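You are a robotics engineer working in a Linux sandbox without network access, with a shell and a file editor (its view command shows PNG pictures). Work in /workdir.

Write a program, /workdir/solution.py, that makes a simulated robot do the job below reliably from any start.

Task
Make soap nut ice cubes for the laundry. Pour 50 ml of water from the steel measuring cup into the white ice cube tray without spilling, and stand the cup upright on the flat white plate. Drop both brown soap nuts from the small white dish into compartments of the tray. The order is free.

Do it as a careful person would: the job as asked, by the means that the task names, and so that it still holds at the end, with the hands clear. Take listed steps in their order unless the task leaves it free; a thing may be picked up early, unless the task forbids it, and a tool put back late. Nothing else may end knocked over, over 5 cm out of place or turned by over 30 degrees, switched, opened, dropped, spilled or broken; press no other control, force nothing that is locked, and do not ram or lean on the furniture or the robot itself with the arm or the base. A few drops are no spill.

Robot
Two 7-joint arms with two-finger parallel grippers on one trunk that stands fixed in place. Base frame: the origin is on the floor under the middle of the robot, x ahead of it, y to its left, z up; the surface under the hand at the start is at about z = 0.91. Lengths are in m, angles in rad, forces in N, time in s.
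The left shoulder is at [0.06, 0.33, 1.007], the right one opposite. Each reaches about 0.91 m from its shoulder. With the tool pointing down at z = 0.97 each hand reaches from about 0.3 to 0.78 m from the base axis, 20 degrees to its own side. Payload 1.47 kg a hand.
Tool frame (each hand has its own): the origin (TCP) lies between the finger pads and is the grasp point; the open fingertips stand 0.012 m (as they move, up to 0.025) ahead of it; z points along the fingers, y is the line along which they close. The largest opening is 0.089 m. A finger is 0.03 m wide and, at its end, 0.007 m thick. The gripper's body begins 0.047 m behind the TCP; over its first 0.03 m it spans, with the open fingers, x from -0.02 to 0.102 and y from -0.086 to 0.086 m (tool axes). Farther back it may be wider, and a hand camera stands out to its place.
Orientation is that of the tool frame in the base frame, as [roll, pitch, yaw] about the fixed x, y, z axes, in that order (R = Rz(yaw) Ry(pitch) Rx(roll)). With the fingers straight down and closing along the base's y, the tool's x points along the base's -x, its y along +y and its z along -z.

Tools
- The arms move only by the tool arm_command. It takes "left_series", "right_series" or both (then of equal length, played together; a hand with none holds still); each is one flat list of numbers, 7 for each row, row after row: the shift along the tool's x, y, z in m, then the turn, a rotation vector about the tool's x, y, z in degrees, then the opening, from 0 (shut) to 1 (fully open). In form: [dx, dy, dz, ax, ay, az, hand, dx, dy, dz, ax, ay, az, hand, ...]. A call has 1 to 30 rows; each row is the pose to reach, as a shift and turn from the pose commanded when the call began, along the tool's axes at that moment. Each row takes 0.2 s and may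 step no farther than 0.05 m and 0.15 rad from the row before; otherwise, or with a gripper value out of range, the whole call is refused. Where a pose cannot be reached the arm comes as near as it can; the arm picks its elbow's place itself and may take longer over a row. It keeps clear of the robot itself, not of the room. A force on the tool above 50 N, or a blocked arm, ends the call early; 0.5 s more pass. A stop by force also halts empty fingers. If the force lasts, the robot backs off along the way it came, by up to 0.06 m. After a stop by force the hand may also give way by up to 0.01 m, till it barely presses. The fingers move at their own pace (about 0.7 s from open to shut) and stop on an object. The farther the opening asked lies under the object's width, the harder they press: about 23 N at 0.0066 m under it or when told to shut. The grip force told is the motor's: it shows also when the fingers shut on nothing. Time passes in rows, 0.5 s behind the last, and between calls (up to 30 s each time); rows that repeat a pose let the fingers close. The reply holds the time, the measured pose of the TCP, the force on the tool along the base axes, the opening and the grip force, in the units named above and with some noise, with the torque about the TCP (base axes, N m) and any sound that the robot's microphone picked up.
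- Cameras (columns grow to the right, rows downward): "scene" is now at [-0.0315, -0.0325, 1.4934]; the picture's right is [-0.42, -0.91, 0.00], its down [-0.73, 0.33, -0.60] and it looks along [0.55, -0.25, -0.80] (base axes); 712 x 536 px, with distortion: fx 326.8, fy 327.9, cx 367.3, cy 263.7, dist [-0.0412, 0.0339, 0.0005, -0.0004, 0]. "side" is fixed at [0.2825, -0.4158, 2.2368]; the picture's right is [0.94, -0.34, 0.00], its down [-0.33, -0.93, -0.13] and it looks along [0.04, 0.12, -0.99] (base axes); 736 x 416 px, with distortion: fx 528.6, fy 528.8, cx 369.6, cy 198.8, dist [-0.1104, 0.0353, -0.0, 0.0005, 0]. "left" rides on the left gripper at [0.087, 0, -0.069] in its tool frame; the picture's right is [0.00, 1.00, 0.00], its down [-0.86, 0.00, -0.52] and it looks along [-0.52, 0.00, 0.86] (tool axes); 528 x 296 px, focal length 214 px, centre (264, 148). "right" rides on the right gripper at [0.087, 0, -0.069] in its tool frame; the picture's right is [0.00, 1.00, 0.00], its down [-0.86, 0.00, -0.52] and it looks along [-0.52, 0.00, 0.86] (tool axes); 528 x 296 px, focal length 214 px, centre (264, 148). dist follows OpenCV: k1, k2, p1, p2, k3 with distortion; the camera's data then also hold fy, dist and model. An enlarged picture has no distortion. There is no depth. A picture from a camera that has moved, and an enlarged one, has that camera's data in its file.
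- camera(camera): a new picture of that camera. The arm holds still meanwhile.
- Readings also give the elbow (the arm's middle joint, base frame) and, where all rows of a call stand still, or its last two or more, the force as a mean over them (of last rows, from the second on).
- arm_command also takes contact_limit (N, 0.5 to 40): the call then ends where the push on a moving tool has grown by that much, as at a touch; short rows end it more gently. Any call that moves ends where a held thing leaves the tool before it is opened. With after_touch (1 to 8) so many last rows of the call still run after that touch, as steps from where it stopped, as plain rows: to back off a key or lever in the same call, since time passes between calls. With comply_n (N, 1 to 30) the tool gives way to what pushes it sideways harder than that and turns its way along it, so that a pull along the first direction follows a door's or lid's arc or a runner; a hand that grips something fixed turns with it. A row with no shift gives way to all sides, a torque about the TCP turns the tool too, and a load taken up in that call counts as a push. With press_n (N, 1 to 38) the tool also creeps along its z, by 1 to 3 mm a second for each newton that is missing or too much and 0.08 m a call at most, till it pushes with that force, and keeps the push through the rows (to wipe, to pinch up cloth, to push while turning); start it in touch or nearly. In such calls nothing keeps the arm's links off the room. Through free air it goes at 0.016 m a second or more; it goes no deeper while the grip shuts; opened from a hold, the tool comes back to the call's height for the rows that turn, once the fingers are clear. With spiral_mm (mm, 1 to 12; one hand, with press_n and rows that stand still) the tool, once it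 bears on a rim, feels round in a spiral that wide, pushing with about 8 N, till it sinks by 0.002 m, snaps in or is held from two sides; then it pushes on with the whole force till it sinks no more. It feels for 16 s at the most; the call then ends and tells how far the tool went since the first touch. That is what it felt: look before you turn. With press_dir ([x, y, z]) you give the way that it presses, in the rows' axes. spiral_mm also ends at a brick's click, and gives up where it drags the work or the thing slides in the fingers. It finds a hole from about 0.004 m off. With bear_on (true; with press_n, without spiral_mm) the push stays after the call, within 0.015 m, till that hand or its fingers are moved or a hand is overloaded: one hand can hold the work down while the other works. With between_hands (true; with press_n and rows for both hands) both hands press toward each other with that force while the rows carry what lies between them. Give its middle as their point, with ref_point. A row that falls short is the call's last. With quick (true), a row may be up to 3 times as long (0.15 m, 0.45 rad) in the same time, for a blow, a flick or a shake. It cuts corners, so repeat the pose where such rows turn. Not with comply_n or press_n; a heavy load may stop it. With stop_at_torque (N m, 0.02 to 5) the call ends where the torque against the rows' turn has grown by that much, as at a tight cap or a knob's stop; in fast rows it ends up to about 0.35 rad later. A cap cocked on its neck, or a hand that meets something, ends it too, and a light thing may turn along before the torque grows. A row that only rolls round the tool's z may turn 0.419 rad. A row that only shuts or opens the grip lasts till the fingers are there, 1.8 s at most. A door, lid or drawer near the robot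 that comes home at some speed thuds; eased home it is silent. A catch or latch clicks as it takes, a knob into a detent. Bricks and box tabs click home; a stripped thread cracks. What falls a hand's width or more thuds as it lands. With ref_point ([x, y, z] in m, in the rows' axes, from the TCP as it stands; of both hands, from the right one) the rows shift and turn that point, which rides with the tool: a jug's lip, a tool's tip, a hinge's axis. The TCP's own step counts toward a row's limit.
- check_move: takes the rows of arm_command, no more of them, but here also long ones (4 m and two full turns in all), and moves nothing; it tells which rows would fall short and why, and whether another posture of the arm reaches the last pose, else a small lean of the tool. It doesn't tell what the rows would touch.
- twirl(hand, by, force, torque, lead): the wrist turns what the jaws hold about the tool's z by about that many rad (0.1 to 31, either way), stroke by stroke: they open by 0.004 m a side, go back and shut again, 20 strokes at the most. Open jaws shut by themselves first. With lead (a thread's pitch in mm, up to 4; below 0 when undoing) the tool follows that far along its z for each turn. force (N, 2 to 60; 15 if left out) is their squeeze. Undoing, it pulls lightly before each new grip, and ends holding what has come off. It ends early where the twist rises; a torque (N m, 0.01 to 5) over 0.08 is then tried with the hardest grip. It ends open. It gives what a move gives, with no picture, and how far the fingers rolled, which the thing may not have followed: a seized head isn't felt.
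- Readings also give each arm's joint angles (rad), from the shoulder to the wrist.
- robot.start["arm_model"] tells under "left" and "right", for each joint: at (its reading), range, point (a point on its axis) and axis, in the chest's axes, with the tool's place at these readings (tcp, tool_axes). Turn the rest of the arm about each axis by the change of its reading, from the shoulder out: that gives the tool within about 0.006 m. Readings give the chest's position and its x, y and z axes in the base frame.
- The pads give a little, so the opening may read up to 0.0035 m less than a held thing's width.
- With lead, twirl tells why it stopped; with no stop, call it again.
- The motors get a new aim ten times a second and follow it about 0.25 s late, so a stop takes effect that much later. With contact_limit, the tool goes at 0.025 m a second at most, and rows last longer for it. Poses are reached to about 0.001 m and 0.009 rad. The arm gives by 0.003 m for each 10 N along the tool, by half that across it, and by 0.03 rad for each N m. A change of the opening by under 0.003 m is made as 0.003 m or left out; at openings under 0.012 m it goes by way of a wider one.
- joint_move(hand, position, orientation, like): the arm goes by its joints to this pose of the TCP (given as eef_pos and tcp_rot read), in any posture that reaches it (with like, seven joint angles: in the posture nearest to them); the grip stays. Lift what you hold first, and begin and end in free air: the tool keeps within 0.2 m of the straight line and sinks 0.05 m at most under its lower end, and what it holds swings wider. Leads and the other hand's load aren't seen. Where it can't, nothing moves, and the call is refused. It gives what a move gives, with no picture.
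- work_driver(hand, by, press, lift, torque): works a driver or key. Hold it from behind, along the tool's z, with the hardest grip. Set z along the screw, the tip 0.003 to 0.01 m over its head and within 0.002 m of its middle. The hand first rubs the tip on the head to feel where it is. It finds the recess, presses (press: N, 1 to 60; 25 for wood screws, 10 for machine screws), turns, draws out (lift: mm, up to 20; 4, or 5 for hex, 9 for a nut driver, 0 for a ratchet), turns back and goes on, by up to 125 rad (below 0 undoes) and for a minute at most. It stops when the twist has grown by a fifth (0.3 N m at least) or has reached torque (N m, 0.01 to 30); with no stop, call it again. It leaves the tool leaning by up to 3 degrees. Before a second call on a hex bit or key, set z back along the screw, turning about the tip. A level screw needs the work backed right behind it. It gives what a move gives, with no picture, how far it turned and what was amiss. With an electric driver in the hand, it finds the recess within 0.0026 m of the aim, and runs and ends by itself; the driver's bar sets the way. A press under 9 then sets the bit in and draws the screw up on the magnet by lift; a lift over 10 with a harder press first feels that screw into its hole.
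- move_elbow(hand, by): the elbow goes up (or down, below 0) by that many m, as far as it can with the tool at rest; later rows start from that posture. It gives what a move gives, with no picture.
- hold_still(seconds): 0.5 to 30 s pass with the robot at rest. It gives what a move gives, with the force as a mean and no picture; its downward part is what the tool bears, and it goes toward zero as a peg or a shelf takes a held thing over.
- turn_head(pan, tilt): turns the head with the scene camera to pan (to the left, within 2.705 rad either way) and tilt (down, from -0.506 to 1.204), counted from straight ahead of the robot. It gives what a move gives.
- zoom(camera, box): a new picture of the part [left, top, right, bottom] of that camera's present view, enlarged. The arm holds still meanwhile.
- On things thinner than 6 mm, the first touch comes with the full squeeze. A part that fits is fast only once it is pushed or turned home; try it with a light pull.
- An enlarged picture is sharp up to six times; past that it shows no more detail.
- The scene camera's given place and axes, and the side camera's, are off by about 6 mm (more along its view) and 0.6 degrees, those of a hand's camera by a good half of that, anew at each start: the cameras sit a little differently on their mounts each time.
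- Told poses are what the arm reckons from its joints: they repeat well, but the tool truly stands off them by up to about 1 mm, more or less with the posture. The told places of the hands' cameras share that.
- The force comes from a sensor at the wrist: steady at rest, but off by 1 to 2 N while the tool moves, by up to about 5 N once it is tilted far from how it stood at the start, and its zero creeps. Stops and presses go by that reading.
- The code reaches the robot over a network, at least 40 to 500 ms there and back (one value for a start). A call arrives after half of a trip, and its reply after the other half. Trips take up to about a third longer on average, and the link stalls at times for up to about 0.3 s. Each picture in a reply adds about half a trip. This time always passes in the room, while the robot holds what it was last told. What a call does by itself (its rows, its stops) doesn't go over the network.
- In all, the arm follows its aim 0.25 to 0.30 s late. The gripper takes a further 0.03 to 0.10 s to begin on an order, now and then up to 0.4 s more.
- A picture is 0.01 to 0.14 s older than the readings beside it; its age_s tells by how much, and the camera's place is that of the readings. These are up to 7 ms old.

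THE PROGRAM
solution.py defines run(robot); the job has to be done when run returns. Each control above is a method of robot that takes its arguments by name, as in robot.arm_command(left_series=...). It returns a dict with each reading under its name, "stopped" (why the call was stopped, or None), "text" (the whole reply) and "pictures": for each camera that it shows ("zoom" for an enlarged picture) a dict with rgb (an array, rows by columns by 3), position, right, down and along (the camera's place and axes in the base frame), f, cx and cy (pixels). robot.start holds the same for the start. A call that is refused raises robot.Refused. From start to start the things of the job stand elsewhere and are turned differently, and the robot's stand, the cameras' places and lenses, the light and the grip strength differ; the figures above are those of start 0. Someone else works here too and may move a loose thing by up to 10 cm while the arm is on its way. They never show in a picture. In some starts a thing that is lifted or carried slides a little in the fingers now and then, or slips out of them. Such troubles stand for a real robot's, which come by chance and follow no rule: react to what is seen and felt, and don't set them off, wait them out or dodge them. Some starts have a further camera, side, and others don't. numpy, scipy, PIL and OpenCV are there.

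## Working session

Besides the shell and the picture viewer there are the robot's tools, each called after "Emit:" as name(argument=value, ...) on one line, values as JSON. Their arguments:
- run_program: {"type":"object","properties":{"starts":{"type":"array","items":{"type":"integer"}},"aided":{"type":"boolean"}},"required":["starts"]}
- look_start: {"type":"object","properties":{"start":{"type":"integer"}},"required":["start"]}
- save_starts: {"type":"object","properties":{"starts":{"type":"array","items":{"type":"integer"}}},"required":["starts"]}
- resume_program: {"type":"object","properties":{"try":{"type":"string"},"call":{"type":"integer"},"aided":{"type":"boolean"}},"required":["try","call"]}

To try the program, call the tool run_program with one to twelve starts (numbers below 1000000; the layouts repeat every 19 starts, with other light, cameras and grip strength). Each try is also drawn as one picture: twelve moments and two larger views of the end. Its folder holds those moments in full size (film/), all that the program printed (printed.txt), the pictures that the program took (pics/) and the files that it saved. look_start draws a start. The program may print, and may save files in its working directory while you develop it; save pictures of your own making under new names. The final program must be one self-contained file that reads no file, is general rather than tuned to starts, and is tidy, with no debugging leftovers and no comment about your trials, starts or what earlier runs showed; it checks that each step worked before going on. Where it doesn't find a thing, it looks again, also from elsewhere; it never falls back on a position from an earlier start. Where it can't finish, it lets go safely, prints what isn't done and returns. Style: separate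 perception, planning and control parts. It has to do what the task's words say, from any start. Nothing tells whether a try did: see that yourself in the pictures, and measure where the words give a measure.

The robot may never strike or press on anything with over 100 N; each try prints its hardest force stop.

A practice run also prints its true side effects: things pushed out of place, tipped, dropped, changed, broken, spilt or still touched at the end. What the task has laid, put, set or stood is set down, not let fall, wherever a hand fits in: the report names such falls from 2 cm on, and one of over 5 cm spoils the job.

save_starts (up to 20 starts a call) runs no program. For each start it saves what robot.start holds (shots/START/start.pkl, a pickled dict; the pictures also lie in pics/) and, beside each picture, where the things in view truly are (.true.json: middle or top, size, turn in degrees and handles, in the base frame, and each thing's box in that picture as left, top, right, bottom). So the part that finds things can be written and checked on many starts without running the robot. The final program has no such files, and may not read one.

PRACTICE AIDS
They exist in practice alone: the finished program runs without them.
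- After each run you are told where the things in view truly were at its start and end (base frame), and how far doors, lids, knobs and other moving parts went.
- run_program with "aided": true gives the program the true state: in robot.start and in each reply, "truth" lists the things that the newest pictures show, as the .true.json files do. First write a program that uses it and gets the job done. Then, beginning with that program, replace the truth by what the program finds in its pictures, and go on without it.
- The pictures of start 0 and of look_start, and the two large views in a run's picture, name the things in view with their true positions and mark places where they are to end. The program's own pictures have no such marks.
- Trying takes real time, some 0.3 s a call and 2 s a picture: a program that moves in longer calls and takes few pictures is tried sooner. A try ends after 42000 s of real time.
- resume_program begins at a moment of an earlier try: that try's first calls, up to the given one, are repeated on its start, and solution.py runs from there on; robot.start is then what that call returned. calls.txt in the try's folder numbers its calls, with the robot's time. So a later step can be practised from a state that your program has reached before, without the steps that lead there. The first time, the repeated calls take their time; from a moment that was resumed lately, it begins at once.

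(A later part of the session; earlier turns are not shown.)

```bash
cd /workdir && sed -n 1501,1740p solution.py; grep -nE "open\(|pickle|truth|imwrite|\.save|sleep" solution.py
```

```text
    def take_cup(self, yaw):
        """From above the cup: grasp it across its rim and lift it a little; tells whether that worked."""
        hand = self.hand
        if not self.nothing_moved():
            return False
        standing = self.scene.cup
        cup, grasp = upright(standing.p, yaw), cup_grasp(standing.p, yaw)
        hand.go(grasp.shifted(0.045 * UP))
        if hand.feel(grasp) < 0.003:
            hand.grip(0.0)
            if abs(hand.width - 2 * CUP_RADIUS) < 0.006:
                sits = hand.pose.inverse() * cup
                self.hold, self.scene.cup = Hold(Pose(sits.p * [1, 0, 1], sits.R), standing.yaw - yaw), None
                self.refuge = cup
                self.carry(glide(self.held_cup, self.held_cup.p + LOW_LIFT * UP))
                if self.check_hold():
                    return True
                self.return_cup()
                return False
            hand.grip(FULL_OPENING)
        hand.rise(0.06)
        return False

    def grips_cup(self):
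        return abs(self.hand.width - 2 * CUP_RADIUS) < 0.012

    def check_hold(self):
        """Note how the cup sits in the fingers; tells whether it is seen to sit well."""
        if not self.grips_cup():
            raise Slipped("the cup has left the fingers")
        expected = self.hand.pose * self.hold.cup
        cup = find_held_cup(self.zoom_on_cup(expected), expected, self.water)
        if cup is not None:
            self.hold = Hold(self.hand.pose.inverse() * cup, self.hold.handle)
        return cup is not None and self.hold.cup.p[2] < -0.003

    def carry(self, cups):
        self.hand.move(self.hold.tool(cups))

    def set_cup_down(self, floor):
        """Lower the cup till it stands on what is under it, at about this height, and let go."""
        cup = self.held_cup
        self.hand.feel(self.hold.tool([upright(at_height(cup.p, floor + CUP_HEIGHT - 0.008), cup.yaw)])[0])
        self.release_cup(max(self.held_cup.p[2] - CUP_HEIGHT, floor))

    def release_cup(self, floor):
        cup = self.held_cup
        self.scene.cup = upright(at_height(cup.p, floor + CUP_HEIGHT), cup.yaw + self.hold.handle)
        self.hold = None
        self.hand.grip(FULL_OPENING)
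        self.hand.rise(0.06)

    def bring_cup_to_tray(self, pour):
        """Bring the lifted cup to the pouring place; if it slides too far, set it down instead."""
        arm, scene = self.arm, self.scene
        for _ in range(4):
            legs = plan_to_tray(arm, scene, self.hand.joints, self.held_cup, self.hold, pour, MOVE_MARGIN)
            if legs is None:
                break
            low, high = legs
            if level_distance(low[-1].p, self.held_cup.p) > 0.005 or low[-1].angle_to(self.held_cup) > 0.02:
                self.carry(low)
                if scene.is_bare(low[-1].p):
                    self.refuge = upright(at_height(low[-1].p, CUP.top), low[-1].yaw)
                if not self.check_hold():
                    break
            self.carry(high)
            self.find_under_cup(TRAY)
            if not self.check_hold():
                break
            place = pouring_place(scene.tray, self.held_cup.yaw)
            if level_distance(place.p, self.held_cup.p) < 0.015:
                self.carry(glide(self.held_cup, place.p))
                return True
        self.return_cup()
        return False

    def return_cup(self):
        """Set the cup down at the last free place that it came by."""
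        cup, refuge = self.held_cup, self.refuge
        if level_distance(cup.p, refuge.p) > 0.01:
            up = glide(cup, at_height(cup.p, CARRY_Z + CUP_HEIGHT))
            self.carry(up + glide(up[-1], at_height(refuge.p, up[-1].p[2]), wrap(refuge.yaw - cup.yaw)))
        self.set_cup_down(refuge.p[2] - CUP_HEIGHT)

    def find_under_cup(self, outline):
        """Update the place of the tray or the plate with the cup in hand, from higher up if need be."""
        cup = self.held_cup
        for rise in (0.0, 0.08, 0.18):
            if rise:
                self.carry(glide(self.held_cup, cup.p + rise * UP))
            if self.update(outline, self.look()):
                if rise:
                    self.carry(glide(self.held_cup, cup.p))
                return
        raise Failure(f"the {outline.name} can't be found")

    def tip_cup(self, pour):
        """Pour and right the cup. If it swings back in the fingers, the hand tips that much farther."""
        place = self.held_cup
        to_ready, over, _ = pour.strokes(self.scene, place, self.hold)
        self.carry(to_ready)
        self.fill = self.fill or self.water
        self.water = water_kept(pour.end) * HELD_BACK
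        self.carry(over)
        for _ in range(3):
            before = self.hold.cup
            if not self.check_hold() or self.hold.cup.angle_to(before) < np.radians(1.8):
                break
            self.carry([tipped(self.scene, place, self.hold, pour.end)])
        self.carry(pour.strokes(self.scene, place, self.hold)[2])

    def stand_cup_on_plate(self):
        arm, scene = self.arm, self.scene
        for _ in range(4):
            cups = plan_to_plate(arm, scene, self.hand.joints, self.held_cup, self.hold, MOVE_MARGIN)
            if cups is None:
                raise Failure("there is no free way to the plate")
            self.carry(cups)
            self.find_under_cup(PLATE)
            self.check_hold()
            if level_distance(scene.plate.p, self.held_cup.p) < 0.012:
                return self.set_cup_down(PLATE_FLOOR)
        raise Failure("the plate doesn't stay in its place")

    def cup_as_expected(self):
        """One view of the cup just set down: whether it stands there with the water that it should have."""
        cup = self.scene.cup
        self.reach(viewpoints_into_cup(cup.p, self.hand.pose.yaw, []))
        for _ in range(3):   # the water may still be rocking
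            view = self.zoom_on_cup(cup)
            rim = measure_rim(view, cup.p)
            level = None if rim is None else water_in(view, rim)
            if level is not None and abs(level - self.water) < WATER_SLACK:
                self.scene.cup, self.water = upright(rim, cup.yaw), level
                return True
        return False

    def cup_on_plate(self):
        cup = self.scene.cup
        if level_distance(cup.p, self.scene.plate.p) > PLATE_RADIUS:
            return False
        if not self.update(PLATE, self.look()):
            self.look_down_on(PLATE)
        return level_distance(cup.p, self.scene.plate.p) < 0.025

    def next_pour(self):
        """The pour for what the tray still lacks, or None."""
        lack = WATER_WANTED - self.poured
        if lack < WATER_SLACK or self.water < 3.0:
            return None
        return Pour(tilt_keeping(self.water), tilt_keeping((self.water - lack) / HELD_BACK))

    def pour_water(self):
        """Pour and stand the cup on the plate, till the level in it shows that enough has run out."""
        for _ in range(12):
            self.inspect_cup()
            pour = self.next_pour()
            if pour is None and self.cup_on_plate():
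                return
            taken = self.take_first(cup_hovers(self.arm, self.scene, self.hand.joints, pour))
            try:
                if taken is None:
                    self.slide_cup()
                elif self.take_cup(taken[1]) and (pour is None or self.bring_cup_to_tray(pour)):
                    if pour:
                        self.tip_cup(pour)
                    self.stand_cup_on_plate()
                    if self.cup_as_expected() and self.next_pour() is None and self.cup_on_plate():
                        return
            except Slipped:
                self.let_go()
        raise Failure("the cup couldn't be poured and stood on the plate")

    # Ending

    def put_cup_away(self):
        """Right the cup in the hand and stand it on the plate, else where it came by, else on the spot."""
        for way in (self.stand_cup_on_plate, self.return_cup, lambda: self.set_cup_down(COUNTER_Z)):
            self.hand.wait(0.5)   # fingers that have lost the cup take a while to shut
            if self.hold is None or not self.grips_cup():
                break
            with suppress(Failure, self.robot.Refused):
                cup = self.held_cup
                if cup.angle_to(self.hand.pose * self.hold.cup) > 0.05:
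                    righted = upright(at_height(cup.p, CARRY_Z + CUP_HEIGHT + 0.01), cup.yaw)
                    self.hand.move(line(self.hand.pose, self.hold.tool([righted])[0], 0.01, 0.1))
                way()
        if self.hold:
            self.release_cup(COUNTER_Z)

    def let_go(self):
        """Set down whatever is in the hand, and take the hand up out of the way."""
        hand = self.hand
        if self.hold:
            return self.put_cup_away()
        if hand.opening == 0.0 and hand.width > NUT_RADIUS:
            hand.feel(Pose(at_height(hand.pose.p, COUNTER_Z + fingertip_reach(0.0)), hand.pose.R))
        hand.grip(max(NUT_OPENING, hand.opening if hand.opening < 0.05 else FULL_OPENING))
        hand.rise(0.05)

    def clear_hand(self):
        place, yaw, lean = SURVEY[0]
        self.reach([Pose(np.array(place), tool_rotation(np.radians(yaw), np.radians(lean)))])


def run(robot):
    job = Job(robot)

    def attempt(step):
        """Returns what went wrong in a step, after letting go, or None."""
        try:
            step()
            return None
        except Exception as trouble:
            with suppress(Failure, robot.Refused):
                job.let_go()
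            return str(trouble) or type(trouble).__name__

    trouble = attempt(job.survey) and attempt(job.survey)
    if trouble:
        print(f"Nothing is done: {trouble}.")
        return
    nut_trouble = attempt(job.move_nuts)
    water_trouble = attempt(job.pour_water) and attempt(job.pour_water)
    if nut_trouble and job.nuts_left:   # the cup may have been in the way
        nut_trouble = attempt(job.move_nuts)
    if nut_trouble or water_trouble:
        attempt(job.clear_hand)
    print(f"Soap nuts in the tray: {job.nuts_in_tray}. Water poured: about {job.poured:.0f} ml.")
    if nut_trouble:
        print(f"Not done: dropping both soap nuts into the tray ({nut_trouble}).")
    if water_trouble:
        print(f"Not done: pouring {WATER_WANTED:.0f} ml and standing the cup on the plate ({water_trouble}).")
    elif abs(job.poured - WATER_WANTED) > 2 * WATER_SLACK:
        print(f"Not done: the water in the tray is not {WATER_WANTED:.0f} ml.")
```

```bash
cd /workdir && ls runs/040_start1124; head -c 1200 runs/040_start1124/calls.txt; echo; echo ----; grep -il -E "left the tool|slip|thud|refus" runs/040_*/calls.txt; echo "grep done"; cat > /tmp/cells.py <<'E'
import numpy as np
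D={1121:((.35,-.2,-90),[(.377,-.129),(.334,-.123)]),1122:((.312,-.244,-98),[(.345,-.174),(.306,-.17)]),1124:((.353,-.219,-82),[(.368,-.147),(.385,-.279)]),
1128:((.311,-.206,-92),[(.335,-.14),(.328,-.273)]),1129:((.4,-.25,-90),[(.427,-.182),(.375,-.182)]),1131:((.374,-.208,98),[(.392,-.132),(.395,-.271)]),
1132:((.3,-.234,-93),[(.323,-.16),(.276,-.168)]),1133:((.4,-.15,-90),[(.418,-.081),(.385,-.076)]),1137:((.363,-.233,-82),[(.375,-.157),(.339,-.16)]),
1139:((.341,-.11,-99),[(.375,-.039),(.339,-.041)]),1151:((.3,-.234,-93),[(.329,-.17),(.289,-.16)]),1180:((.307,-.258,86),[(.329,-.185),(.3,-.19)])}
C=np.array([[(i-3)*.035,(j-.5)*.0445] for i in range(7) for j in range(2)])
for s,((x,y,a),ns) in D.items():
    a=np.radians(a);R=np.array([[np.cos(a),-np.sin(a)],[np.sin(a),np.cos(a)]])
    o=[]
    for n in ns:
        l=(np.array(n)-[x,y])@R;k=np.linalg.norm(C-l,axis=1).argmin();o.append((int(k),np.round(1000*(l-C[k])).tolist(),bool((abs(l-C[k])<[.014,.01875]).all())))
    print(s,o)
E
python /tmp/cells.py
```

```text
calls.txt
film
film.png
pics
printed.txt
solution.py
1 3.3 s arm_command
2 9.4 s arm_command
3 9.8 s camera
4 14.4 s arm_command
5 14.8 s camera
6 18.1 s arm_command
7 18.4 s camera
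8 22.3 s arm_command
9 22.6 s camera
10 29.0 s arm_command
11 29.4 s camera
12 31.7 s arm_command
13 32.0 s camera
14 33.5 s arm_command
15 35.9 s arm_command
16 37.6 s arm_command
17 39.3 s arm_command
18 41.8 s arm_command
19 42.1 s camera
20 44.0 s arm_command
21 45.4 s arm_command
22 46.8 s arm_command
23 48.5 s arm_command
24 50.6 s arm_command
25 51.0 s camera
26 53.0 s arm_command
27 55.0 s joint_move
28 56.3 s arm_command
29 56.6 s camera
30 59.1 s arm_command
31 59.4 s camera
32 60.9 s arm_command
33 63.1 s arm_command
34 64.8 s arm_command
35 66.5 s arm_command
36 69.5 s arm_command
37 69.9 s camera
38 71.8 s arm_command
39 73.1 s arm_command
40 74.6 s arm_command
41 76.3 s arm_command
42 78.3 s arm_command
43 78.7 s camera
44 81.6 s arm_command
45 82.0 s camera
46 85.9 s arm_command
47 86.3 s camera
48 86.8 s zoom
49 89.4 s arm_command
50 91.5 s joint_move
51 93.6 s arm_command
52 93.9 s camera
53 94.4 s zoom
54 98.8 s arm_command
55 99.1 s camera
56 103.2 s arm_command
57 105.3 s arm_command
58 109.8 s arm_command
59 111.2 s arm_command
60 113
----
grep done
1121 [(3, [-1.0, 5.0], True), (2, [-7.0, 6.0], True)]
1122 [(3, [-4.0, 1.0], True), (2, [-2.0, 6.0], True)]
1124 [(3, [1.0, 3.0], True), (11, [-6.0, 1.0], True)]
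1128 [(3, [3.0, -1.0], True), (11, [-4.0, -3.0], True)]
1129 [(3, [2.0, 5.0], True), (2, [2.0, -3.0], True)]
1131 [(10, [3.0, -6.0], True), (2, [5.0, 10.0], True)]
1132 [(3, [-5.0, -3.0], True), (2, [5.0, -5.0], True)]
1133 [(3, [1.0, -4.0], True), (2, [-4.0, 7.0], True)]
1137 [(3, [-4.0, 0.0], True), (2, [-6.0, 9.0], True)]
1139 [(3, [-5.0, 0.0], True), (2, [2.0, 9.0], True)]
1151 [(3, [5.0, 3.0], True), (2, [-3.0, 7.0], True)]
1180 [(10, [4.0, 5.0], True), (11, [-3.0, -11.0], True)]
```

```bash
cd /workdir && for d in runs/040_*; do echo -n "${d##*start} "; awk '{c=$4; printf "%s", c=="arm_command"?"a":c=="camera"?"C":c=="zoom"?"Z":c=="joint_move"?"j":"h"}' $d/calls.txt; echo; cmp -s $d/solution.py solution.py || echo DIFFERENT; done
```

```text
1121 aaCaCaCaCaCaCaaaaaCaaaaaCaCajaCaaaaaCaaaaaCaCaCZaCZajaCaaaaaaCZaCZaCaaaaZaZaCZaaaZaaCZaaaajaZC
1122 aaCajaCaCajaCajaCaCaaaaaCaaaaaCaCaCaaaaaCaaaaaCaCajaCZaCZaCaaaaZaZaCZaaaZaaCZaaaajaZC
1124 aaCaCaCaCaCaCaaaaaCaaaaaCajaCaCaaaaaCaaaaaCaCaCZajaCZaCaaaaaaCZaCZajaCaaaaZaZaCZaaaZaaCZaaaaZC
1128 aajaCaCaCaCaCaCaaaaaaCaaaaaCaCaCaaaaaCaaaaaCaCaCZaCZaCaaaaaaCZaCZajaCaaaaZaZaCZaaaZaaCZaaaaZC
1129 aaCajaCaCajaCaCajaCaaaaaCaaaaaCaCaCaaaaaCaaaaaCaCaCZaCZaCaaaaaaCZaCZajaCaaaaZaZaCZaaaZaaCZaaaajaZC
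1131 aajaCaCaCaCaCaCaaaaaaCaaaaaCaCaCaaaaaaCaaaaaCajaCajaCZaCZajaCaaaaaajaCZajaCZaCaaaaZaZaCZaaaZaaCZaaaaZC
1132 aajaCaCaCaCaCaCaaaaaCaaaaaCaCaCaaaaaCaaaaaCaCaCZaCZaCaaaaZaaZaCZaaaZaaCZaaaajaZC
1133 aaCajaCaCajaCajaCaCaaaaaCaaaaaCaCaCaaaaaCaaaaaCaCaCZajaCZaCZajaCaaaaaajaCZaCZaCaaaaZaZaCZaaaZaaCZaaaaZC
1137 aaCaCaCaCaCaCaaaaaCaaaaaCajaCaCaaaaaaCaaaaaCaCajaCZaCZajaCaaaaaaCZajaCZaCaaaaZaZaCZaaaZaaCZaaaajaZC
1139 aajaCaCaCaCaCaCaaaaaCaaaaaCaCaCaaaaaCaaaaajaCaCaCZaCZaCaaaaZaZaCZaaaZaaCZaaaaZC
1151 aajaCaCaCaCaCaCaaaaaCaaaaaCaCaCaaaaaCaaaaaCaCaCZaCZaCaaaaZaaZaCZaaaZaaCZaaaajaZC
1180 aajaCaCaCaCaCaCaaaaaCaaaaaCaCaCaaaaaCaaaaaCaCaCZaCZajaCaaaaZaZaCZaaaZaZaaCZaaaaZC
```

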